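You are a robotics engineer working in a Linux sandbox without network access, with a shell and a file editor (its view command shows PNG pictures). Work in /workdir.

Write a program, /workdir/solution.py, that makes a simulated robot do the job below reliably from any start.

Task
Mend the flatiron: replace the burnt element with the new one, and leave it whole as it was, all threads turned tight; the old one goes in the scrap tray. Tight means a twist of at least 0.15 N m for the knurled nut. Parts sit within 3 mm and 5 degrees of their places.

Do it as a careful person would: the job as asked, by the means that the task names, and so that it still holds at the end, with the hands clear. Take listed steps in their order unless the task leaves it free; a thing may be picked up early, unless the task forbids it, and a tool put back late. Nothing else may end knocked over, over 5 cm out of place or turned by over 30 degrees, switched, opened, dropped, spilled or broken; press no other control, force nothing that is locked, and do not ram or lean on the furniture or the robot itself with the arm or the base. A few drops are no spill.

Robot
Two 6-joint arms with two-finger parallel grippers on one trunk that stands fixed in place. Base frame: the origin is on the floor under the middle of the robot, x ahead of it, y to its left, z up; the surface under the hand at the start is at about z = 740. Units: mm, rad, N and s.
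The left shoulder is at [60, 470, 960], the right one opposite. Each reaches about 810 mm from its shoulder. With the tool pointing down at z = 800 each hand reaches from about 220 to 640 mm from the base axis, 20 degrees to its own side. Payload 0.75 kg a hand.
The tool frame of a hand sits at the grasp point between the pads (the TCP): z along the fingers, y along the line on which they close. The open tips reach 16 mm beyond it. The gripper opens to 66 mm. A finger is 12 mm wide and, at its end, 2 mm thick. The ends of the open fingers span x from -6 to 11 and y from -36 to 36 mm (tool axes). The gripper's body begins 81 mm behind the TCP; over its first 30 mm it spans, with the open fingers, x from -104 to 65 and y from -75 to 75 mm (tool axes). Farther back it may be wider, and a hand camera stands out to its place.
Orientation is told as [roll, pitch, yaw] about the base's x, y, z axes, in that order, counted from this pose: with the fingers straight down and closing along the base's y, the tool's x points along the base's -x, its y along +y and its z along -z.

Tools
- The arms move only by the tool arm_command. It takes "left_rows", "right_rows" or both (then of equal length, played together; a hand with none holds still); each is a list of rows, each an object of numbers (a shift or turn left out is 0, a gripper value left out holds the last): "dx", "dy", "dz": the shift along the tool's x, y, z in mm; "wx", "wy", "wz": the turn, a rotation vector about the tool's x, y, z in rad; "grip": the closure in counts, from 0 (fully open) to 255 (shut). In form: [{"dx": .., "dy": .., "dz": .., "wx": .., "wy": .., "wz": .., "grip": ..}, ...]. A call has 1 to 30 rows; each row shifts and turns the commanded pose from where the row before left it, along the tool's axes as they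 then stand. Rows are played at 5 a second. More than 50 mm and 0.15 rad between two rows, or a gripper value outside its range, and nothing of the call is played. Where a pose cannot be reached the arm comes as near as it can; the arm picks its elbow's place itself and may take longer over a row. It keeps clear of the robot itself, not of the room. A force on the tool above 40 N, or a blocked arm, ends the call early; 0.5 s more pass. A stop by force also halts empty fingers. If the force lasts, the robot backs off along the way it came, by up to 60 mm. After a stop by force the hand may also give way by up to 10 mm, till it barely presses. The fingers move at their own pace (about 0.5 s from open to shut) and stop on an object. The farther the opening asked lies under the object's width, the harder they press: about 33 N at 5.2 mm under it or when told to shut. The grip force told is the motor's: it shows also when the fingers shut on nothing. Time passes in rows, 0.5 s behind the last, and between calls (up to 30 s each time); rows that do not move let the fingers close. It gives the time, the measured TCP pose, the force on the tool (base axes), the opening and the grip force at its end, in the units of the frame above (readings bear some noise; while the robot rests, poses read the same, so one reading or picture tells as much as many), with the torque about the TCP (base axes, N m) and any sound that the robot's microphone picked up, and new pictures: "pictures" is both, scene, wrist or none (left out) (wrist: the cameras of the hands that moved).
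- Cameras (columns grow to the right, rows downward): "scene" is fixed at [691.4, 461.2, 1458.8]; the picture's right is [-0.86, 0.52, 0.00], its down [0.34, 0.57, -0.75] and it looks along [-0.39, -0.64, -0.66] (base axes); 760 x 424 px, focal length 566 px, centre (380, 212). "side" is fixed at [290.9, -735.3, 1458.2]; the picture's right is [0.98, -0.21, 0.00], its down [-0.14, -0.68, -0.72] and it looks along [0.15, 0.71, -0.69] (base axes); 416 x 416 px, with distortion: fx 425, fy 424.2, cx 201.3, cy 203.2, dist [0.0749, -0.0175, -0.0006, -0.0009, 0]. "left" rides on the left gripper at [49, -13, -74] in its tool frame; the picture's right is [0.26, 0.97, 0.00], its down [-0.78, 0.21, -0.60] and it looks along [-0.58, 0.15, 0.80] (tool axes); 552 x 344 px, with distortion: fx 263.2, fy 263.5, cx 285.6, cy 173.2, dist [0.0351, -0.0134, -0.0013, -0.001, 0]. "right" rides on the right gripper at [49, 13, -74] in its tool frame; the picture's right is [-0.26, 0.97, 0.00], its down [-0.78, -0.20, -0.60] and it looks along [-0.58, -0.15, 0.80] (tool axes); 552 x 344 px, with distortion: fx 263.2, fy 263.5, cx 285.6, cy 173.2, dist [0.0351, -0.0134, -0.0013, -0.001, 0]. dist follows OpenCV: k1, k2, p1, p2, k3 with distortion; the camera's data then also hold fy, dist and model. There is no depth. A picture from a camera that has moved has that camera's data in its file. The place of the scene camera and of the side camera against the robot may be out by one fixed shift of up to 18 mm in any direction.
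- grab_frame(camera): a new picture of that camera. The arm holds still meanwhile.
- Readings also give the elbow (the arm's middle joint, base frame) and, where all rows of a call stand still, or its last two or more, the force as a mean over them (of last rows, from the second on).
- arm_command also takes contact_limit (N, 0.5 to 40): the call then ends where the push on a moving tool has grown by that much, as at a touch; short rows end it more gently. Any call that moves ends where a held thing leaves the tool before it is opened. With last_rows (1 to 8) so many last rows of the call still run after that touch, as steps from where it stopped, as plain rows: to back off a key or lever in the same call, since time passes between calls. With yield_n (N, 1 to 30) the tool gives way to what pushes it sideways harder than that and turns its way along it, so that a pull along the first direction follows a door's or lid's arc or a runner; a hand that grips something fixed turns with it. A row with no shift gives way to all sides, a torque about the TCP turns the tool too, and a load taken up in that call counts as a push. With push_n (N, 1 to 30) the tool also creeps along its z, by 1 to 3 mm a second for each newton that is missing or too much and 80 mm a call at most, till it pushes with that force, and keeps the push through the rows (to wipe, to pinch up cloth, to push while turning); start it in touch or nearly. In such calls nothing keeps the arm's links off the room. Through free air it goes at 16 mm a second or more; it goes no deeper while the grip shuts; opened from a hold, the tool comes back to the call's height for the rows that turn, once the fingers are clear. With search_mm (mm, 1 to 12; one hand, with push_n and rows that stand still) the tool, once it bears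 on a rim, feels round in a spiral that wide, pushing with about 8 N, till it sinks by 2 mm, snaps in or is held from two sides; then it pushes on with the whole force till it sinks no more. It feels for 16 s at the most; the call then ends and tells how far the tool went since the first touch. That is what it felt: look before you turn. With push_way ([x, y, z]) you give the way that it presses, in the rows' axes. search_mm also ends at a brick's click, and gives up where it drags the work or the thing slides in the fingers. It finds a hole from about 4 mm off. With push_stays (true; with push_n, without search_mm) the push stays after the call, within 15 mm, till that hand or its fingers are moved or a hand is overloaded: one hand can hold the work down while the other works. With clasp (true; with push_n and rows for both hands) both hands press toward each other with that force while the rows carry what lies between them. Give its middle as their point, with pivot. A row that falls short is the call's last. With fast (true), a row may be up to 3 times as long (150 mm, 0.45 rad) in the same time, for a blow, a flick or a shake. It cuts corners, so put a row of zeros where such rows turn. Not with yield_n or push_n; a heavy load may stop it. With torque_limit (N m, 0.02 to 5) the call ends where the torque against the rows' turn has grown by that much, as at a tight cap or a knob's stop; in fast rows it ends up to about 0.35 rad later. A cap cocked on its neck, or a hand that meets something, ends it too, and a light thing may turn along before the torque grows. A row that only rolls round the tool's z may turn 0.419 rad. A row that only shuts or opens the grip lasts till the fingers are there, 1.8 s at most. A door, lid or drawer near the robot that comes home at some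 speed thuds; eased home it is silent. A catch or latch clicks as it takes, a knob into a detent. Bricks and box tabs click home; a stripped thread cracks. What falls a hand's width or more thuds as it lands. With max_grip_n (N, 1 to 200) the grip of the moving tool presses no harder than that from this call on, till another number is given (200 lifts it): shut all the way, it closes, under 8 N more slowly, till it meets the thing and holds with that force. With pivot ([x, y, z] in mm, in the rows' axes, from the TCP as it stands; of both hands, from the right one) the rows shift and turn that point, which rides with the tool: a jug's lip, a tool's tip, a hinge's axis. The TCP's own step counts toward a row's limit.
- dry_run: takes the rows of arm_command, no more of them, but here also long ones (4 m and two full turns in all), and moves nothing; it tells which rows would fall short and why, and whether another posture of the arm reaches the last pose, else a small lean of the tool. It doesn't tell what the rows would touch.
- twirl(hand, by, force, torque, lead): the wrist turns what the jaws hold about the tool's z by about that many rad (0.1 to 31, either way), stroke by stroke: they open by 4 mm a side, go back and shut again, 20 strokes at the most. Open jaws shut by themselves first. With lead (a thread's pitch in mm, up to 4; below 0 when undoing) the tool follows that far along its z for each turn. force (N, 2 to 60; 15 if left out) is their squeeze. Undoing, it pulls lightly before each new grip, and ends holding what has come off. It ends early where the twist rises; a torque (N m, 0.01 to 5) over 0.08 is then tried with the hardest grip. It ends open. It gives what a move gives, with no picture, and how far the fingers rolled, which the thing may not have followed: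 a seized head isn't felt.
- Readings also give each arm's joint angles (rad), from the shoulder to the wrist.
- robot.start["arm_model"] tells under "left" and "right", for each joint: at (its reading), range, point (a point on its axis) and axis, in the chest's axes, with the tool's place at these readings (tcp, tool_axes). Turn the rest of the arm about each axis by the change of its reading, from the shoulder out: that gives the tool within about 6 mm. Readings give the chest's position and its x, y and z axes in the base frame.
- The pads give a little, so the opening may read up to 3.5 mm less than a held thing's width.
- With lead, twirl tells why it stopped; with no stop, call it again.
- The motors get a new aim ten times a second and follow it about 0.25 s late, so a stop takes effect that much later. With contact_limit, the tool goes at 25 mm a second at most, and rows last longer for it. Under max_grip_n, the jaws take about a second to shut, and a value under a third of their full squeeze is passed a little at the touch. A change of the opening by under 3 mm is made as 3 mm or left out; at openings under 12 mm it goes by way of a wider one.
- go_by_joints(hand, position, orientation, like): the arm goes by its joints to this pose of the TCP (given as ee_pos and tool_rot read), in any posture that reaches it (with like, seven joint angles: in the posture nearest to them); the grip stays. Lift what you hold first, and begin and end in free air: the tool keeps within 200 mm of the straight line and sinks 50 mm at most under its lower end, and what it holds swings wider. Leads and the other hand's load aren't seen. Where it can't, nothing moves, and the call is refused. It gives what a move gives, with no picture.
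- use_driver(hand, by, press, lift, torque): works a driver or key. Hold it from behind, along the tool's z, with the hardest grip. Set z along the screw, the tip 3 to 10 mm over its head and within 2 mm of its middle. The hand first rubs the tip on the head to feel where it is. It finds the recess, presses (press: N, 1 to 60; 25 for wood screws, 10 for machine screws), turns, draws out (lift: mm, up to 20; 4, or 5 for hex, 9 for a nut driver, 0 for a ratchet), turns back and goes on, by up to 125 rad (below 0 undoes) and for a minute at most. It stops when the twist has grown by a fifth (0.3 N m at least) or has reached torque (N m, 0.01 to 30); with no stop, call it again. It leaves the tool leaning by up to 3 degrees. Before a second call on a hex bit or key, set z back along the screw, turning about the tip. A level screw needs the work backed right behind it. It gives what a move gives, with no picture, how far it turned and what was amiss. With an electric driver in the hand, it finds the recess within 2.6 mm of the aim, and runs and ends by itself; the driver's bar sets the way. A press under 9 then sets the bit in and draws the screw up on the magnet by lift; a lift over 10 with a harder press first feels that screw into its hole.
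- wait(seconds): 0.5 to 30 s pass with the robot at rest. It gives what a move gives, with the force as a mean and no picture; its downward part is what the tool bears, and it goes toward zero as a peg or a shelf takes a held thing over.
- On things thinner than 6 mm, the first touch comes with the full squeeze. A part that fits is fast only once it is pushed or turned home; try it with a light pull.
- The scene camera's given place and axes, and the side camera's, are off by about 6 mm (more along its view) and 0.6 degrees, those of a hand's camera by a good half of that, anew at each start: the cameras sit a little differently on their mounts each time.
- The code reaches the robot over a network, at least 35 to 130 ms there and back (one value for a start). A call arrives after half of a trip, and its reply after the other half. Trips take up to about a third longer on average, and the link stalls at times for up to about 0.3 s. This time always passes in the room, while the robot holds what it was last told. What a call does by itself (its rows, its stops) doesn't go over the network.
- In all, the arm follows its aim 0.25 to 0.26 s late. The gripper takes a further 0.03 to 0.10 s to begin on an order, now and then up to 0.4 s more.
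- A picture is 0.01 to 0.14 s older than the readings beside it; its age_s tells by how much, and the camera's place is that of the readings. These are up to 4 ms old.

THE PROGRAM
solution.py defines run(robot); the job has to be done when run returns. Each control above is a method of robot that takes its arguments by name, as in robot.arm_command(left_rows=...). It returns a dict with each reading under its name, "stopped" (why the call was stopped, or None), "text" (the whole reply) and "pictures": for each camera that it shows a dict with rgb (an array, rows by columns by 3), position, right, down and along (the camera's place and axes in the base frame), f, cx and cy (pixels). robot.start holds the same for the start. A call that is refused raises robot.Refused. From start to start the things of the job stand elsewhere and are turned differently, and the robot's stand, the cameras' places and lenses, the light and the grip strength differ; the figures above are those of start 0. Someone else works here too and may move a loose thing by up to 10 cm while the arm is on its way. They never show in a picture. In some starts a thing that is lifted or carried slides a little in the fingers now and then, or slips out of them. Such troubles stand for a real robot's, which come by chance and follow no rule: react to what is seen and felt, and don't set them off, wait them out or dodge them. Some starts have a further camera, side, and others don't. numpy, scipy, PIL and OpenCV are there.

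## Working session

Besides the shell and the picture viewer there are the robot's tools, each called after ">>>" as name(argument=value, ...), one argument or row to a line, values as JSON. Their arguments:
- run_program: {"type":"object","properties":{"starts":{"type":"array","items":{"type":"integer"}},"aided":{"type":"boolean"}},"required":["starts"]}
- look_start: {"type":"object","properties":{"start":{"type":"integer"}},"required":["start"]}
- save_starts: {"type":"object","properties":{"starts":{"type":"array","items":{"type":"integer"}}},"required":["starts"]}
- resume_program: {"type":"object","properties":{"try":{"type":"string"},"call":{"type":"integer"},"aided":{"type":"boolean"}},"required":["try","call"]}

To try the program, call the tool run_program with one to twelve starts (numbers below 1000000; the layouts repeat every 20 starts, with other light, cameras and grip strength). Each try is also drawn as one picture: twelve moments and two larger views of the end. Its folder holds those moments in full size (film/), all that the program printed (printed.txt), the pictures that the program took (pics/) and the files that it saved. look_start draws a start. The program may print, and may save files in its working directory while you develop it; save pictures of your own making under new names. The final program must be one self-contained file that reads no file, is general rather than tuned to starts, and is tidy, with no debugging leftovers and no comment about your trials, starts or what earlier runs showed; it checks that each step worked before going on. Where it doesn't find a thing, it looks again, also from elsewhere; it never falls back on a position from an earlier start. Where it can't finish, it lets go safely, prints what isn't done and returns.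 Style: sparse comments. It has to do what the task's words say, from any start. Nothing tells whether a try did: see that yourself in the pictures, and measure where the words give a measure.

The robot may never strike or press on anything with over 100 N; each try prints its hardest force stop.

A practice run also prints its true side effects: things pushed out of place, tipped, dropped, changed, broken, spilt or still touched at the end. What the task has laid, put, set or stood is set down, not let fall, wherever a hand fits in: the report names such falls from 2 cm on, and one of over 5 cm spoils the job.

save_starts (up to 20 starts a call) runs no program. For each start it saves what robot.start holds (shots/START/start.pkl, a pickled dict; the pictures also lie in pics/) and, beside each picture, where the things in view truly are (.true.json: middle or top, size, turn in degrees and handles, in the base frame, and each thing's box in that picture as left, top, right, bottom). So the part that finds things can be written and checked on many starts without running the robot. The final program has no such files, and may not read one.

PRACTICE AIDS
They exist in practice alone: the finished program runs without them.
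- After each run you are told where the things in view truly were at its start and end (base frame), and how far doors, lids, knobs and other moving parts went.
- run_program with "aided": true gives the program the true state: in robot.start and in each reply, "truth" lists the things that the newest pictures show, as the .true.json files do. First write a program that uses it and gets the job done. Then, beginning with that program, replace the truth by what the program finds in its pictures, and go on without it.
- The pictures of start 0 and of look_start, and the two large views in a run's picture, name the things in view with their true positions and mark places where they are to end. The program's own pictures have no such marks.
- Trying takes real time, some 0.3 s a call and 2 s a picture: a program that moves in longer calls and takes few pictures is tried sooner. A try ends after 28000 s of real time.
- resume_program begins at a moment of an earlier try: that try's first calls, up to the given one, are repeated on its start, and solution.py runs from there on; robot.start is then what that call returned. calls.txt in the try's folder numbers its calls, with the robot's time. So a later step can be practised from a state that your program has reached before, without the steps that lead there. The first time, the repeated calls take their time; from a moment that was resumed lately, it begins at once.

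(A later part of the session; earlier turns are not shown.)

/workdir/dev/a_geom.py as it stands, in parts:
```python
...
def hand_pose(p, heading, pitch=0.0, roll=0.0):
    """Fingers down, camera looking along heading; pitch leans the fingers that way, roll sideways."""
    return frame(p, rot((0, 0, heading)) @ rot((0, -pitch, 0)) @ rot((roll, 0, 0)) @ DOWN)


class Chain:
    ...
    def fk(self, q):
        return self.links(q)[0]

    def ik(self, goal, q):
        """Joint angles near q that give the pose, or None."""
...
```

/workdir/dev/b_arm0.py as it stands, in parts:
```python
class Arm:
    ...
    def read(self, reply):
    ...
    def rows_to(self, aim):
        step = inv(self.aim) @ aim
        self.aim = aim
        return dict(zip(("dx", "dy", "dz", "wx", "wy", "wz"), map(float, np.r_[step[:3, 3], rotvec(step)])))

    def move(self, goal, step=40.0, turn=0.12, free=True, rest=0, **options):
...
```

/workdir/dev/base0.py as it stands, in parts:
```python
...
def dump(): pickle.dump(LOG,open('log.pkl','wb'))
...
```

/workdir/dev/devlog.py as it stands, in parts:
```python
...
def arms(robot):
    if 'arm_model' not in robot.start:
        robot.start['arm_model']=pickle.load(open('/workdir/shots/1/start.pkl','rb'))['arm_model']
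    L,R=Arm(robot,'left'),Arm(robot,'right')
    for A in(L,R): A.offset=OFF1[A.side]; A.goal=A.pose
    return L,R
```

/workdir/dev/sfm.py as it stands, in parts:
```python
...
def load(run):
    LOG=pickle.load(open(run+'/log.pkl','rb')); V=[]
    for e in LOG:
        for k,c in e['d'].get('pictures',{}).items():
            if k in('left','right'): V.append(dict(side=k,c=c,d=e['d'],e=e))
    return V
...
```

```bash
cd /workdir; cat > dev/e6.py <<'EOF'
def run(robot):
    L,R=arms(robot)
    L.move(hand_pose([360,130,870],-1.57)); R.move(hand_pose([360,-200,890],1.57))
    base={A.side:A.chain.ik(A.aim,A.q) for A in(L,R)}
    D=[]
    def step(dl,dr,tag,extra=[]):
        rows={}
        for A,dq in((L,dl),(R,dr)): rows[A.side+'_rows']=[A.rows_to(A.chain.fk(base[A.side]+np.radians(dq)))]+extra
        d=robot.arm_command(**rows)
        for A,dq in((L,dl),(R,dr)):
            A.read(d); D.append((A.side,tag,d['t'],np.array(dq,float),np.degrees(A.q-base[A.side]),A.force,A.torque))
    amp=np.array([.5,1.5,1.2,.7,.7,.7])
    tri=np.r_[np.linspace(0,1,7),np.linspace(1,-1,13)[1:],np.linspace(-1,1,13)[1:],np.linspace(1,0,7)[1:]]
    for s in tri: step(amp*s,-amp*s,'tri')
    for i in range(4): step(amp*0,amp*0,'hold')
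    rng=np.random.default_rng(0)
    for i in range(12):
        a=amp*rng.uniform(-2,2,6); step(a,a,'rnd'); step(a,a,'hold'); step(a,a,'hold')
    # decaying wiggle
    for i in range(10):
        a=amp*rng.uniform(-1,1,6); rows={}
        for A in(L,R):
            rows[A.side+'_rows']=[A.rows_to(A.chain.fk(base[A.side]+np.radians(a+np.array([.2,1.2,.8,.4,.4,.4])*k))) for k in(1,1,-.8,-.8,.6,.6,-.45,-.45,.3,.3,-.15,-.15,0)]
        robot.arm_command(**rows); step(a,a,'wig')
    pickle.dump(D,open('id.pkl','wb'))
EOF
cat dev/a_geom.py dev/b_arm0.py dev/devlog.py dev/e6.py > solution.py; cat > dev/plot.py <<'EOF'
import cv2,numpy as np
def plot(series,w=420,h=300,title='',lim=None):
    im=np.full((h,w,3),255,np.uint8)
    X=np.concatenate([s[0] for s in series]);Y=np.concatenate([s[1] for s in series])
    x0,x1,y0,y1=lim or (X.min(),X.max(),Y.min(),Y.max())
    P=lambda x,y:(int(10+(x-x0)/(x1-x0+1e-9)*(w-20)),int(h-10-(y-y0)/(y1-y0+1e-9)*(h-30)))
    cv2.line(im,P(x0,0),P(x1,0),(200,200,200));cv2.line(im,P(0,y0),P(0,y1),(200,200,200))
    for s,c in zip(series,[(200,0,0),(0,0,220),(0,150,0),(0,140,200),(150,0,150),(0,0,0)]*3):
        pts=[P(x,y) for x,y in zip(*s[:2])]
        if len(s)<3: cv2.polylines(im,[np.array(pts)],False,c,1,cv2.LINE_AA)
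        for p in pts: cv2.circle(im,p,2,c,-1)
    cv2.putText(im,f'{title} x[{x0:.2f},{x1:.2f}] y[{y0:.2f},{y1:.2f}]',(5,14),0,.42,(0,0,0))
    return im
EOF
```

```text
(no output)
```

>>> run_program(
  starts=[1],
)

```text
start 1: the program crashed; ended at 55 s after 62 calls; force stops 0; side effects: none; picture: runs/008_start1/film.png
truly, at the start (base frame, mm): new element middle [360.0, 206.0, 773.0], turned -90.0 degrees; iron cover middle [360.0, -38.0, 804.0], turned -90.0 degrees; knurled nut middle [360.0, -102.0, 802.0], turned -90.0 degrees; knurled nut middle [360.0, 53.0, 802.0], turned -90.0 degrees; scrap top [420.0, -243.0, 756.0], turned -90.0 degrees; sole plate middle [360.0, -39.0, 779.0], turned -90.0 degrees; iron repair board middle [420.0, 0.0, 751.0], turned -90.0 degrees; scrap tray middle [420.0, -243.0, 763.0], turned -90.0 degrees; thread cop middle [390.0, 375.0, 775.0], turned -90.0 degrees; binding tape roll middle [308.0, 375.0, 750.0], turned -90.0 degrees; wedge pusher middle [472.0, 375.0, 791.0], turned -90.0 degrees; coil drift middle [532.0, 375.0, 803.0], turned -90.0 degrees
truly, at the end (base frame, mm): new element middle [360.0, 206.0, 773.0], turned -90.0 degrees; iron cover middle [360.0, -38.0, 804.0], turned -90.0 degrees; knurled nut middle [360.0, -102.0, 802.0], turned -90.0 degrees; knurled nut middle [360.0, 53.0, 802.0], turned -90.0 degrees; scrap top [420.0, -243.0, 756.0], turned -90.0 degrees; scrap tray middle [420.0, -243.0, 763.0], turned -90.0 degrees; sole plate middle [360.0, -39.0, 779.0], turned -90.0 degrees; iron repair board middle [420.0, 0.0, 751.0], turned -90.0 degrees; thread cop middle [390.0, 375.0, 775.0], turned -90.0 degrees; wedge pusher middle [472.0, 375.0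, 791.0], turned -90.0 degrees; binding tape roll middle [308.0, 375.0, 750.0], turned -90.0 degrees; coil drift middle [532.0, 375.0, 803.0], turned -90.0 degrees; tool stand middle [502.0, 375.0, 754.0], turned -90.0 degrees; flatiron leaflet middle [713.0, 24.0, 873.0], turned -84.0 degrees
Traceback (most recent call last):
  File "solution.py", line 242, in run
    a=amp*rng.uniform(-2,2,6); step(a,a,'rnd'); step(a,a,'hold'); step(a,a,'hold')
                               ~~~~^^^^^^^^^^^
  File "solution.py", line 233, in step
    d=robot.arm_command(**rows)
Refused: row 1 steps farther than a row can; nothing moved
```

```bash
cd /workdir; r=$(ls -d runs/* | tail -1); python3 -c "
import sys,pickle;sys.path.insert(0,'dev')
from plot import *
np.set_printoptions(precision=2,suppress=True,linewidth=170)
D=pickle.load(open('$r/id.pkl','rb'))
ims=[]
for j in range(6):
    ims.append(plot([(np.array([d[3][j] for d in D if d[0]==s and d[1]=='tri']),np.array([d[4][j] for d in D if d[0]==s and d[1]=='tri'])) for s in('left','right')],title=f'j{j+1}'))
cv2.imwrite('tmp/a.png',np.vstack([np.hstack(ims[:3]),np.hstack(ims[3:])]))
E=[d for d in D if d[0]=='left' and d[1]!='tri']
for a,b in list(zip(E,E[1:]))[3:21]: print(b[1],'dcmd',b[3]-a[3],'err',b[4]-b[3])
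for s in('left','right'):
  W=np.array([d[4]-d[3] for d in D if d[0]==s and d[1]=='wig']); print(W.mean(0),W.std(0))
"
```

```text
Traceback (most recent call last):
  File "<string>", line 5, in <module>
    D=pickle.load(open('runs/008_start1/id.pkl','rb'))
                  ~~~~^^^^^^^^^^^^^^^^^^^^^^^^^^^^^^^
FileNotFoundError: [Errno 2] No such file or directory: 'runs/008_start1/id.pkl'
```

View /workdir/tmp/a.png

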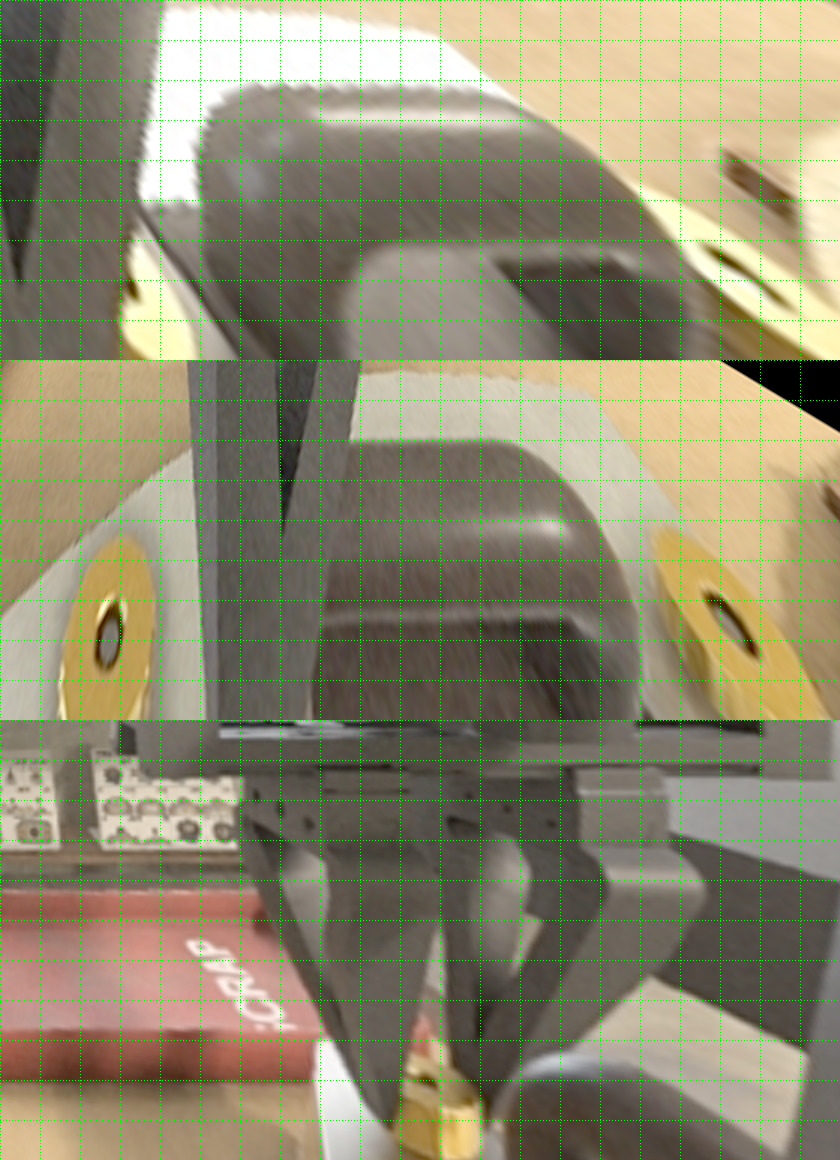

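```bash
cd /workdir && ls dev runs && cat dev/a_geom.py dev/b_arm0.py dev/devlog.py dev/e6.py
```

```text
dev:
a_geom.py
b_arm0.py
base0.py
devlog.py
e1.py
e2.py
e3.py
e4.py
e5.py
e6.py
fing.py
fit.py
fit2.py
fric.py
mont.py
ortho.py
plot.py
prof.py
sfm.py
t.py

runs:
002_start1
003_start1
003_start22
004_start1
005_start1
006_start1
007_start1
008_start1
"""Replace the burnt element of a flatiron with two soft arms and their wrist cameras."""
import math

import cv2
import numpy as np
from scipy import ndimage, sparse
from scipy.spatial.transform import Rotation

DOWN = np.diag([-1.0, 1.0, -1.0])
UP = np.array([0.0, 0.0, 1.0])


class Trouble(Exception):
    """A step did not work and could not be put right."""


# ---------------------------------------------------------------- geometry

def rot(v):
    return cv2.Rodrigues(np.asarray(v, float).reshape(3, 1))[0]


def rotvec(R):
    return Rotation.from_matrix(R[:3, :3]).as_rotvec()


def frame(p=(0, 0, 0), R=None):
    T = np.eye(4)
    T[:3, 3] = p
    if R is not None:
        T[:3, :3] = R
    return T


def flat(x, y, z, yaw):
    return frame((x, y, z), rot((0, 0, yaw)))


def inv(T):
    return frame(-T[:3, :3].T @ T[:3, 3], T[:3, :3].T)


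def apply(T, pts):
    return np.asarray(pts, float) @ T[:3, :3].T + T[:3, 3]


def shifted(T, d):
    return frame(T[:3, 3] + d, T[:3, :3])


def raised(T, dz):
    return shifted(T, UP * dz)


def between(A, B, s):
    return frame(A[:3, 3] + s * (B[:3, 3] - A[:3, 3]), A[:3, :3] @ rot(s * rotvec(inv(A) @ B)))


def apart(A, B):
    """Distance and angle between two poses."""
    return np.linalg.norm(A[:3, 3] - B[:3, 3]), np.linalg.norm(rotvec(inv(A) @ B))


def yaw_of(T):
    return math.atan2(T[1, 0], T[0, 0])


def tilt_of(T):
    return math.acos(min(1.0, T[2, 2]))


def wrap(a):
    return (a + math.pi) % (2 * math.pi) - math.pi


def unit(v):
    v = np.asarray(v, float)
    return v / np.linalg.norm(v, axis=-1, keepdims=True)


def skew(v):
    S = np.zeros(v.shape[:-1] + (3, 3))
    S[..., 0, 1], S[..., 0, 2], S[..., 1, 2] = -v[..., 2], v[..., 1], -v[..., 0]
    return S - np.swapaxes(S, -1, -2)


def hand_pose(p, heading, pitch=0.0, roll=0.0):
    """Fingers down, camera looking along heading; pitch leans the fingers that way, roll sideways."""
    return frame(p, rot((0, 0, heading)) @ rot((0, -pitch, 0)) @ rot((roll, 0, 0)) @ DOWN)


class Chain:
    """Kinematics of one arm, in the terms of its motor readings."""

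    def __init__(self, start, side):
        m = start["arm_model"][side]
        chest = frame(start["chest position"], np.array(start["chest axes"], float).T)
        self.live = [j for j, a in enumerate(m["axis"]) if np.linalg.norm(a) > 0.5]
        self.axes = unit(np.array(m["axis"])[self.live]) @ chest[:3, :3].T
        self.points = apply(chest, np.array(m["point"])[self.live])
        self.at = np.array(m["at"])[self.live]
        self.range = np.array(m["range"])[self.live]
        self.tool = chest @ frame(m["tcp"], Rotation.from_matrix(np.array(m["tool_axes"]).T).as_matrix())

    def links(self, q):
        T, axes, points = np.eye(4), [], []
        for a, c, d in zip(self.axes, self.points, q - self.at):
            axes.append(T[:3, :3] @ a)
            points.append(T[:3, :3] @ c + T[:3, 3])
            R = rot(a * d)
            T = T @ frame(c - R @ c, R)
        return T @ self.tool, np.array(axes), np.array(points)

    def fk(self, q):
        return self.links(q)[0]

    def ik(self, goal, q):
        """Joint angles near q that give the pose, or None."""
        q = np.array(q, float)
        for _ in range(40):
            T, axes, points = self.links(q)
            err = np.r_[goal[:3, 3] - T[:3, 3], 200 * rotvec(goal @ inv(T))]
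            if np.abs(err).max() < 2e-3:
                return q
            J = np.r_[np.cross(axes, T[:3, 3] - points).T, 200 * axes.T]
            step = np.linalg.solve(J.T @ J + np.eye(6), J.T @ err)
            q = np.clip(q + step * min(1.0, 0.5 / np.abs(step).max()), self.range[:, 0], self.range[:, 1])
        return None


class Arm:
    FRICTION = np.radians([0.06, 0.5, 0.22, 0.12, 0.12, 0.14])

    def __init__(self, robot, side):
        self.robot, self.side = robot, side
        self.sign = 1 if side == "left" else -1
        self.chain = Chain(robot.start, side)
        self.offset = np.zeros(6)
        self.read(robot.start)
        self.lag = np.radians([0, 0.45, -0.2, 0, 0, 0])
        self.way = np.zeros(6)
        self.aim = self.chain.fk(self.q - self.lag)
        self.goal = self.pose

    def read(self, reply):
        self.reply = reply
        get = lambda name: reply[f"{self.side}_{name}"]
        told = frame(get("ee_pos"), Rotation.from_euler("xyz", get("tool_rot")).as_matrix() @ DOWN)
        angles = np.array(get("joint angles"))[self.chain.live]
        q = self.chain.ik(told, angles)
        self.q = angles if q is None else q
        self.told = told
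        self.force, self.torque = np.array(get("force")), np.array(get("torque"))
        self.width = get("gripper_width")

    @property
    def pose(self):
        return self.chain.fk(self.q + self.offset)

    def send(self, rows, **options):
        reply = self.robot.arm_command(**{self.side + "_rows": rows}, **options)
        self.read(reply)
        if reply["stopped"]:
            self.aim = self.told
        return reply

    def rows_to(self, aim):
        step = inv(self.aim) @ aim
        self.aim = aim
        return dict(zip(("dx", "dy", "dz", "wx", "wy", "wz"), map(float, np.r_[step[:3, 3], rotvec(step)])))

    def move(self, goal, step=40.0, turn=0.12, free=True, rest=0, **options):
        begin = self.pose if free else self.goal
        dist, angle = apart(begin, goal)
        n = max(1, math.ceil(max(dist / step, angle / turn)))
        q, rows = self.chain.ik(begin, self.q + self.offset), []
        for k in range(1, n + 1):
            nxt = self.chain.ik(between(begin, goal, k / n), q)
            if nxt is None:
                raise Trouble("out of reach")
            self.way = np.where(np.abs(nxt - q) > 6e-4, np.sign(nxt - q), self.way)
            q = nxt
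            order = q - self.offset - self.lag + self.way * self.FRICTION
            rows.append(self.rows_to(self.chain.fk(order)))
        rows += [{}] * rest
        self.goal = goal
        for i in range(0, len(rows), 30):
            reply = self.send(rows[i:i + 30], **options)
            if reply["stopped"]:
                self.goal = self.pose
                return reply
        if free:
            self.lag = self.q - order + self.way * self.FRICTION
        return reply

    def settle(self, goal, tol=0.5, ang=0.004, tries=8):
        for _ in range(tries):
            self.move(goal)
            dist, angle = apart(self.pose, goal)
            if dist < tol and angle < ang:
                break

    def grip(self, width, **options):
        return self.send([{"grip": float(np.clip(255 * (1 - width / 66), 0, 255))}], **options)

import pickle
np.set_printoptions(precision=2,suppress=True,linewidth=170)
LOGF=open('log.txt','w'); LOG=[]
def say(*a): print(*a,file=LOGF,flush=True)
def truth(d,name): return [(x.get('centre'),x.get('yaw'),x.get('tilt')) for x in d.get('truth',[]) if x['name']==name]
def show(A,tag=''):
    e=A.pose[:3,3]-A.goal[:3,3]
    say(tag,A.side[0],'t',A.reply['t'],'p',A.pose[:3,3],'e',e,np.degrees(rotvec(A.pose@inv(A.goal))),'F',A.force,'T',A.torque,'w',A.width,A.reply[A.side+'_grip_force'],A.reply['stopped'] or '', A.reply.get('sound',''))
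def snap(A,tag=''):
    d=A.send([{}],pictures='wrist'); LOG.append(dict(side=A.side,d=d,tag=tag,pose=A.pose,q=A.q)); pickle.dump(LOG,open('log.pkl','wb')); return d
def extra(d):
    return {k:v for k,v in d.items() if not k.startswith(('left_','right_','chest','text','pictures','truth'))}
OFF1={'left':np.radians([1.2,0,.63,-2.78,-.05,2.6]),'right':np.radians([-.72,.37,-.25,1.19,2.79,-5.4])}
def arms(robot):
    if 'arm_model' not in robot.start:
        robot.start['arm_model']=pickle.load(open('/workdir/shots/1/start.pkl','rb'))['arm_model']
    L,R=Arm(robot,'left'),Arm(robot,'right')
    for A in(L,R): A.offset=OFF1[A.side]; A.goal=A.pose
    return L,R
def run(robot):
    L,R=arms(robot)
    L.move(hand_pose([360,130,870],-1.57)); R.move(hand_pose([360,-200,890],1.57))
    base={A.side:A.chain.ik(A.aim,A.q) for A in(L,R)}
    D=[]
    def step(dl,dr,tag,extra=[]):
        rows={}
        for A,dq in((L,dl),(R,dr)): rows[A.side+'_rows']=[A.rows_to(A.chain.fk(base[A.side]+np.radians(dq)))]+extra
        d=robot.arm_command(**rows)
        for A,dq in((L,dl),(R,dr)):
            A.read(d); D.append((A.side,tag,d['t'],np.array(dq,float),np.degrees(A.q-base[A.side]),A.force,A.torque))
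    amp=np.array([.5,1.5,1.2,.7,.7,.7])
    tri=np.r_[np.linspace(0,1,7),np.linspace(1,-1,13)[1:],np.linspace(-1,1,13)[1:],np.linspace(1,0,7)[1:]]
    for s in tri: step(amp*s,-amp*s,'tri')
    for i in range(4): step(amp*0,amp*0,'hold')
    rng=np.random.default_rng(0)
    for i in range(12):
        a=amp*rng.uniform(-2,2,6); step(a,a,'rnd'); step(a,a,'hold'); step(a,a,'hold')
    # decaying wiggle
    for i in range(10):
        a=amp*rng.uniform(-1,1,6); rows={}
        for A in(L,R):
            rows[A.side+'_rows']=[A.rows_to(A.chain.fk(base[A.side]+np.radians(a+np.array([.2,1.2,.8,.4,.4,.4])*k))) for k in(1,1,-.8,-.8,.6,.6,-.45,-.45,.3,.3,-.15,-.15,0)]
        robot.arm_command(**rows); step(a,a,'wig')
    pickle.dump(D,open('id.pkl','wb'))
```

View /workdir/start0/pics/000_scene.png

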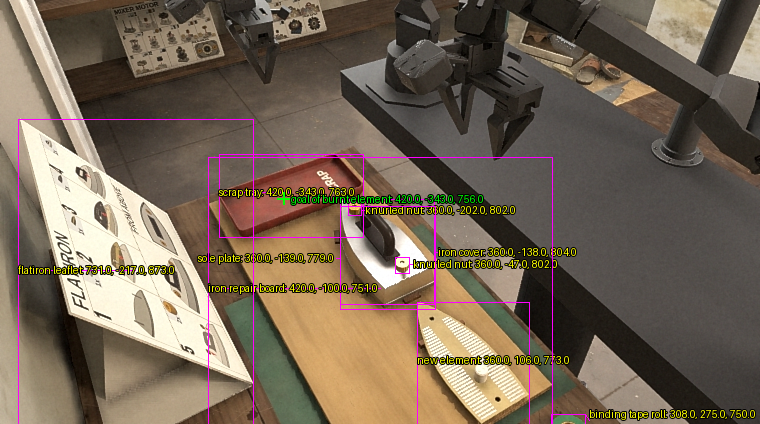

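```bash
cd /workdir && cat dev/e5.py dev/e4.py dev/plot.py dev/t.py; sed -i 's/a=amp\*rng.uniform(-2,2,6)/a=amp*rng.uniform(-1,1,6)/' dev/e6.py && sed -i "s/^    rng=np.random.default_rng(0)/    pickle.dump(D,open('id.pkl','wb')); rng=np.random.default_rng(0)/; s/^    # decaying wiggle/    pickle.dump(D,open('id.pkl','wb'))/; s/a=amp\*rng.uniform(-1,1,6); rows={}/a=amp*rng.uniform(-.5,.5,6); rows={}/" dev/e6.py && cat dev/a_geom.py dev/b_arm0.py dev/devlog.py dev/e6.py > solution.py
```

```text
def run(robot):
    L,R=arms(robot)
    for A in (L,R): A.FRICTION=A.FRICTION*0.6
    h=math.pi/2
    L.move(hand_pose([400,150,950],-h))
    R.move(raised(R.pose,30),step=10); show(R,'lift'); say(truth(R.reply,'knurled nut')); snap(R)
    P=lambda z:hand_pose([292,-140,z],h)
    R.move(P(850)); R.move(P(800)); R.move(P(785)); show(R); snap(R); say(truth(R.reply,'knurled nut'))
    R.move(P(772),step=5); show(R); say(truth(R.reply,'knurled nut'))
    R.move(P(770),step=5,free=False); show(R); say(truth(R.reply,'knurled nut'))
    R.grip(36); R.move(P(800)); snap(R); R.move(P(900)); R.move(hand_pose([330,-250,950],h)); say(truth(R.reply,'knurled nut'))
    G=lambda z,a=0: hand_pose([352.5,54,z],-h+a)@frame([-1,0,0])
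    L.grip(30); L.move(G(860)); 
    for i in range(2): L.move(G(835)); show(L)
    for i in range(3): L.move(G(816)); show(L)
    snap(L)
    L.send([{'wz':.418}]*2); show(L,'rolled')
    def rep(d,tag): show(L,tag); say('     ',[n for n in truth(d,'knurled nut') if n[0][1]>0])
    d=L.send([{'grip':255}]+[{'wz':-.418}]*4); rep(d,'first')
    for i in range(2):
        d=L.send(([{'grip':150}]+[{'wz':.418,'dz':-.07}]*4+[{'grip':255}]+[{'wz':-.418}]*4)*3); rep(d,'plain x3')
    for i in range(2):
        d=L.send(([{'grip':150,'dz':-.27}]+[{'wz':.418}]*4+[{'grip':255,'dz':-.01}]+[{'wz':-.418}]*4)*3); rep(d,'nowait x3')
    try:
      for i in range(2):
        d=L.send(([{'grip':150}]+[{'wz':.836,'dz':-.13}]*2+[{'grip':255}]+[{'wz':-.836}]*2)*3,fast=True); rep(d,'fast x3')
    except robot.Refused as e: say(e)
    snap(L)
def run(robot):
    L,R=arms(robot)
    for A in (L,R): A.FRICTION=A.FRICTION*0.6
    h=math.pi/2
    G=lambda z,a=0: hand_pose([352.5,-102.5,z],h+a)@frame([-1,0,0])
    R.grip(30)
    for i in range(4): R.move(G(814)); show(R)
    R.send([{'wz':.33}]*2); show(R,'rolled')
    R.grip(0,max_grip_n=25); show(R,'grip')
    for i in range(8):
        d=R.send([{'wz':-.02}]); show(R,'break'); say(truth(d,'knurled nut')[0])
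    d=R.send([{'wz':-.29}]*4); show(R); say(truth(d,'knurled nut'))
    for i in range(40):
        d=R.send([{'grip':145},{'dz':-.2}]+[{'wz':.33}]*4+[{},{'grip':255}]+[{'wz':-.33}]*4); show(R,i); say(truth(d,'knurled nut')[0],extra(d))
        if i%6==5: snap(L); snap(R)
        if d['stopped']: break
import cv2,numpy as np
def plot(series,w=420,h=300,title='',lim=None):
    im=np.full((h,w,3),255,np.uint8)
    X=np.concatenate([s[0] for s in series]);Y=np.concatenate([s[1] for s in series])
    x0,x1,y0,y1=lim or (X.min(),X.max(),Y.min(),Y.max())
    P=lambda x,y:(int(10+(x-x0)/(x1-x0+1e-9)*(w-20)),int(h-10-(y-y0)/(y1-y0+1e-9)*(h-30)))
    cv2.line(im,P(x0,0),P(x1,0),(200,200,200));cv2.line(im,P(0,y0),P(0,y1),(200,200,200))
    for s,c in zip(series,[(200,0,0),(0,0,220),(0,150,0),(0,140,200),(150,0,150),(0,0,0)]*3):
        pts=[P(x,y) for x,y in zip(*s[:2])]
        if len(s)<3: cv2.polylines(im,[np.array(pts)],False,c,1,cv2.LINE_AA)
        for p in pts: cv2.circle(im,p,2,c,-1)
    cv2.putText(im,f'{title} x[{x0:.2f},{x1:.2f}] y[{y0:.2f},{y1:.2f}]',(5,14),0,.42,(0,0,0))
    return im
import sys,pickle
exec(open('/workdir/dev/a_geom.py').read())
np.set_printoptions(precision=2,suppress=True,linewidth=170)
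S=pickle.load(open('/workdir/shots/1/start.pkl','rb'))
CH={s:Chain(S,s) for s in('left','right')}
def reach(s,T): 
    return CH[s].ik(T,[.8,.4,1.4,0,1.4,0])
```

>>> run_program(
  starts=[1,2],
)

```text
start 1: the program ran to its end; ended at 110 s after 99 calls; force stops 0; side effects: none; picture: runs/009_start1/film.png
truly, at the start (base frame, mm): new element middle [360.0, 206.0, 773.0], turned -90.0 degrees; iron cover middle [360.0, -38.0, 804.0], turned -90.0 degrees; knurled nut middle [360.0, -102.0, 802.0], turned -90.0 degrees; knurled nut middle [360.0, 53.0, 802.0], turned -90.0 degrees; scrap top [420.0, -243.0, 756.0], turned -90.0 degrees; sole plate middle [360.0, -39.0, 779.0], turned -90.0 degrees; iron repair board middle [420.0, 0.0, 751.0], turned -90.0 degrees; scrap tray middle [420.0, -243.0, 763.0], turned -90.0 degrees; thread cop middle [390.0, 375.0, 775.0], turned -90.0 degrees; binding tape roll middle [308.0, 375.0, 750.0], turned -90.0 degrees; wedge pusher middle [472.0, 375.0, 791.0], turned -90.0 degrees; coil drift middle [532.0, 375.0, 803.0], turned -90.0 degrees
truly, at the end (base frame, mm): new element middle [360.0, 206.0, 773.0], turned -90.0 degrees; iron cover middle [360.0, -38.0, 804.0], turned -90.0 degrees; knurled nut middle [360.0, -102.0, 802.0], turned -90.0 degrees; knurled nut middle [360.0, 53.0, 802.0], turned -90.0 degrees; scrap top [420.0, -243.0, 756.0], turned -90.0 degrees; scrap tray middle [420.0, -243.0, 763.0], turned -90.0 degrees; sole plate middle [360.0, -39.0, 779.0], turned -90.0 degrees; iron repair board middle [420.0, 0.0, 751.0], turned -90.0 degrees; thread cop middle [390.0, 375.0, 775.0], turned -90.0 degrees; wedge pusher middle [472.0, 375.0, 791.0], turned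 -90.0 degrees; binding tape roll middle [308.0, 375.0, 750.0], turned -90.0 degrees; coil drift middle [532.0, 375.0, 803.0], turned -90.0 degrees; tool stand middle [502.0, 375.0, 754.0], turned -90.0 degrees; flatiron leaflet middle [713.0, 24.0, 873.0], turned -84.0 degrees

start 2: the program ran to its end; ended at 109 s after 99 calls; force stops 0; side effects: none; picture: runs/009_start2/film.png
truly, at the start (base frame, mm): new element middle [360.0, 206.0, 773.0], turned -90.0 degrees; iron cover middle [360.0, -38.0, 804.0], turned -90.0 degrees; knurled nut middle [360.0, -102.0, 802.0], turned -90.0 degrees; knurled nut middle [360.0, 53.0, 802.0], turned -90.0 degrees; scrap top [420.0, -243.0, 756.0], turned -90.0 degrees; scrap tray middle [420.0, -243.0, 763.0], turned -90.0 degrees; sole plate middle [360.0, -39.0, 779.0], turned -90.0 degrees; iron repair board middle [420.0, 0.0, 751.0], turned -90.0 degrees; thread cop middle [390.0, 375.0, 775.0], turned -90.0 degrees; wedge pusher middle [472.0, 375.0, 791.0], turned -90.0 degrees; binding tape roll middle [308.0, 375.0, 750.0], turned -90.0 degrees; flatiron leaflet middle [698.0, -87.0, 873.0], turned -88.0 degrees; tool stand middle [502.0, 375.0, 754.0], turned -90.0 degrees
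truly, at the end (base frame, mm): new element middle [360.0, 206.0, 773.0], turned -90.0 degrees; iron cover middle [360.0, -38.0, 804.0], turned -90.0 degrees; knurled nut middle [360.0, -102.0, 802.0], turned -90.0 degrees; knurled nut middle [360.0, 53.0, 802.0], turned -90.0 degrees; scrap top [420.0, -243.0, 756.0], turned -90.0 degrees; scrap tray middle [420.0, -243.0, 763.0], turned -90.0 degrees; sole plate middle [360.0, -39.0, 779.0], turned -90.0 degrees; iron repair board middle [420.0, 0.0, 751.0], turned -90.0 degrees; thread cop middle [390.0, 375.0, 775.0], turned -90.0 degrees; wedge pusher middle [472.0, 375.0, 791.0], turned -90.0 degrees; binding tape roll middle [308.0, 375.0, 750.0], turned -90.0 degrees; coil drift middle [532.0, 375.0, 803.0], turned -90.0 degrees; tool stand middle [502.0, 375.0, 754.0], turned -90.0 degrees; flatiron leaflet middle [698.0, -87.0, 873.0], turned -88.0 degrees; duster middle [403.0, 563.0, 771.0], its own corners [[386.0, 565.0, 751.0], [421.0, 477.0, 764.0], [403.0, 604.0, 767.0], [433.0, 662.0, 768.0]], 18% lying open; caddy middle [430.0, 550.0, 790.0], turned -90.0 degrees
```

```bash
cd /workdir && cat > tmp/p.py <<'E'
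import pickle,sys,numpy as np,cv2
sys.path.insert(0,'dev'); from plot import plot
np.set_printoptions(precision=2,suppress=True,linewidth=170)
rows=[]
for st in (1,2):
  D=pickle.load(open(f'runs/009_start{st}/id.pkl','rb'))
  ims=[]
  for j in range(6):
    ser=[]
    for side in('left','right'):
        X=[d for d in D if d[0]==side and d[1]=='tri']
        ser.append((np.array([d[3][j] for d in X]),np.array([d[4][j] for d in X])))
    ims.append(plot(ser,title=f's{st} j{j+1}'))
  rows+= [np.hstack(ims[:3]),np.hstack(ims[3:])]
cv2.imwrite('tmp/a.png',np.vstack(rows))
D=pickle.load(open(f'runs/009_start1/id.pkl','rb'))
for d in D:
    if d[0]=='right' and d[1]!='tri': print(d[1],d[2],d[3],d[4]-d[3],d[5])
E
python3 tmp/p.py
```

```text
hold 38.5 [0. 0. 0. 0. 0. 0.] [-0.15 -0.02 -0.58  0.08 -0.01 -0.38] [0.6 0.4 2. ]
hold 39.3 [0. 0. 0. 0. 0. 0.] [-0.15 -0.02 -0.58  0.08 -0.01 -0.38] [ 0.4 -0.1  0.8]
hold 40.1 [0. 0. 0. 0. 0. 0.] [-0.15 -0.02 -0.58  0.08 -0.01 -0.38] [-0.3 -0.1  1.2]
hold 40.9 [0. 0. 0. 0. 0. 0.] [-0.15 -0.02 -0.58  0.08 -0.01 -0.38] [-0.6  0.4  0.8]
rnd 41.7 [ 0.14 -0.69 -1.1  -0.68  0.44  0.58] [-0.06  0.7  -0.04  0.33  0.22 -0.54] [-0.1 -1.2 -1.3]
hold 42.5 [ 0.14 -0.69 -1.1  -0.68  0.44  0.58] [-0.06  0.7  -0.04  0.33  0.22 -0.54] [-1.3 -1.6 -1.8]
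hold 43.3 [ 0.14 -0.69 -1.1  -0.68  0.44  0.58] [-0.06  0.7  -0.04  0.33  0.22 -0.54] [-1.  -1.4 -1.7]
rnd 44.1 [ 0.11  0.69  0.1   0.61  0.44 -0.7 ] [-0.01 -0.1  -0.68 -0.01  0.22 -0.01] [-0.3  0.7  1.6]
hold 44.9 [ 0.11  0.69  0.1   0.61  0.44 -0.7 ] [ 0.03 -0.12 -0.63 -0.02  0.19  0.15] [ 0.4 -0.3  2.2]
hold 45.7 [ 0.11  0.69  0.1   0.61  0.44 -0.7 ] [ 0.03 -0.12 -0.63 -0.02  0.19  0.15] [0.  0.6 1.1]
rnd 46.5 [ 0.36 -1.4   0.55 -0.45  0.51  0.06] [-0.03  1.45 -0.8   0.14  0.19  0.04] [ 3.7  2.8 -2.2]
hold 47.3 [ 0.36 -1.4   0.55 -0.45  0.51  0.06] [-0.02  1.45 -0.77  0.14  0.16 -0.07] [ 3.3  3.3 -1.4]
hold 48.1 [ 0.36 -1.4   0.55 -0.45  0.51  0.06] [-0.02  1.45 -0.77  0.14  0.16 -0.07] [ 4.5  3.8 -1.8]
rnd 48.9 [-0.2  -0.23 -1.13 -0.53  0.24  0.21] [ 0.24  0.37 -0.25  0.09  0.61 -0.17] [-2.1 -2.3  0.2]
hold 49.7 [-0.2  -0.23 -1.13 -0.53  0.24  0.21] [ 0.21  0.28 -0.13  0.13  0.38 -0.2 ] [-2.6 -1.6 -0.5]
hold 50.5 [-0.2  -0.23 -1.13 -0.53  0.24  0.21] [ 0.21  0.28 -0.13  0.13  0.38 -0.2 ] [-3.1 -1.2  0.2]
rnd 51.3 [ 0.12 -0.35  1.19  0.67  0.26  0.21] [-0.    0.45 -0.58  0.2   0.26 -0.12] [1.4 1.8 0.2]
hold 52.1 [ 0.12 -0.35  1.19  0.67  0.26  0.21] [-0.02  0.47 -0.53  0.29  0.26 -0.18] [2.6 0.8 1.3]
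hold 52.9 [ 0.12 -0.35  1.19  0.67  0.26  0.21] [-0.02  0.47 -0.53  0.29  0.26 -0.18] [2.  1.3 1.2]
rnd 53.7 [ 0.19 -0.33 -0.88  0.31  0.04 -0.27] [-0.15  0.38  0.19  0.56  0.26 -0.03] [-1.  -2.  -0.1]
hold 54.5 [ 0.19 -0.33 -0.88  0.31  0.04 -0.27] [-0.15  0.42  0.08  0.56  0.33 -0.03] [-2.4 -2.3 -0.7]
hold 55.3 [ 0.19 -0.33 -0.88  0.31  0.04 -0.27] [-0.15  0.42  0.08  0.56  0.33 -0.03] [-1.3 -1.6 -0.3]
rnd 56.1 [-0.01  1.17  1.04 -0.2   0.1  -0.25] [ 0.07  0.01 -0.87  0.49  0.31 -0.23] [0.6 0.2 1. ]
hold 56.9 [-0.01  1.17  1.04 -0.2   0.1  -0.25] [ 0.07 -0.03 -0.69  0.49  0.18 -0.23] [0.4 0.2 1.6]
hold 57.7 [-0.01  1.17  1.04 -0.2   0.1  -0.25] [ 0.07 -0.03 -0.69  0.49  0.18 -0.23] [0.6 0.3 1.4]
rnd 58.5 [ 0.09 -0.49 -0.26  0.55 -0.38  0.17] [-0.    1.39  0.03  0.28  0.58 -0.59] [ 0.6  0.8 -2.5]
hold 59.3 [ 0.09 -0.49 -0.26  0.55 -0.38  0.17] [-0.03  1.35  0.03  0.37  0.53 -0.66] [ 0.4  0.7 -1.1]
hold 60.1 [ 0.09 -0.49 -0.26  0.55 -0.38  0.17] [-0.03  1.35  0.03  0.37  0.53 -0.66] [-0.6  1.1 -2.5]
rnd 60.9 [-0.42  1.    0.69 -0.36  0.53 -0.62] [ 0.18 -0.04 -0.8   0.38  0.16 -0.14] [-0.4  0.3  0.9]
hold 61.7 [-0.42  1.    0.69 -0.36  0.53 -0.62] [ 0.12 -0.02 -0.66  0.34  0.11 -0.17] [0.5 0.1 2.1]
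hold 62.5 [-0.42  1.    0.69 -0.36  0.53 -0.62] [ 0.12 -0.02 -0.66  0.34  0.11 -0.17] [ 0.  -0.7  0.7]
rnd 63.3 [-0.16 -1.05 -0.12  0.41 -0.38 -0.63] [-0.14  1.41 -0.07  0.42  0.51 -0.59] [ 0.8  0.7 -2.4]
hold 64.1 [-0.16 -1.05 -0.12  0.41 -0.38 -0.63] [-0.17  1.4  -0.15  0.57  0.55 -0.69] [ 0.8  0.8 -2.7]
hold 64.9 [-0.16 -1.05 -0.12  0.41 -0.38 -0.63] [-0.17  1.4  -0.15  0.57  0.55 -0.69] [ 1.1  0.9 -0.6]
rnd 65.7 [-0.1  -0.9  -0.98  0.11 -0.28  0.24] [-0.19  1.16  0.05  0.51  0.25 -0.5 ] [ 0.7  0.8 -1.9]
hold 66.5 [-0.1  -0.9  -0.98  0.11 -0.28  0.24] [-0.2   1.17  0.03  0.51  0.26 -0.51] [ 1.2  0.7 -1.7]
hold 67.3 [-0.1  -0.9  -0.98  0.11 -0.28  0.24] [-0.2   1.17  0.03  0.51  0.26 -0.51] [ 1.6  0.5 -2.4]
rnd 68.1 [-0.3   1.33 -0.32 -0.55  0.18  0.6 ] [ 0.06  0.02 -0.66  0.12 -0.11 -0.32] [-0.4  0.   1.7]
hold 68.9 [-0.3   1.33 -0.32 -0.55  0.18  0.6 ] [ 0.01  0.08 -0.69  0.22 -0.06 -0.3 ] [ 0.  -0.1  1.4]
hold 69.7 [-0.3   1.33 -0.32 -0.55  0.18  0.6 ] [ 0.01  0.08 -0.69  0.22 -0.06 -0.3 ] [-0.3 -0.2  1.6]
wig 73.7 [-0.03  0.68 -0.   -0.05  0.08  0.35] [ 0.13  0.86 -0.54  0.07  0.09 -0.07] [0.8 1.3 0.5]
wig 77.7 [ 0.22 -0.06  0.31 -0.    0.02  0.2 ] [ 0.14  0.47 -0.31  0.2   0.25 -0.32] [0.8 0.7 0.5]
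wig 81.7 [-0.04  0.35  0.25  0.3  -0.27  0.16] [ 0.07  0.62 -0.46  0.22  0.14 -0.2 ] [ 1.4  0.4 -0.2]
wig 85.7 [ 0.21  0.7  -0.58  0.25  0.34  0.32] [ 0.04  0.43 -0.39  0.25  0.06 -0.01] [-0.2 -0.9 -0.2]
wig 89.7 [-0.18  0.71  0.47  0.23 -0.01 -0.19] [ 0.06  0.46 -0.31  0.3   0.25 -0.41] [0.4 0.4 0.6]
wig 93.7 [ 0.15  0.64 -0.28  0.03 -0.04  0.3 ] [ 0.08  0.65 -0.41  0.22  0.42 -0.12] [0.6 0.  0.1]
wig 97.7 [-0.23  0.35  0.14 -0.33  0.15 -0.34] [ 0.09  0.62 -0.15  0.28  0.14 -0.16] [ 0.2  1.2 -1. ]
wig 101.7 [ 0.13  0.02  0.51 -0.3   0.24 -0.3 ] [-0.07  0.68 -0.41  0.07  0.22 -0.15] [-1.2 -1.6 -0.6]
wig 106.0 [-0.08 -0.1   0.56  0.04 -0.17 -0.18] [ 0.14  0.46 -0.26  0.16  0.11 -0.06] [ 0.1 -0.2 -1. ]
wig 110.0 [ 0.19 -0.41 -0.45 -0.15  0.06  0.04] [-0.09  0.61 -0.39  0.22  0.29 -0.12] [ 2.   2.3 -0.9]
```

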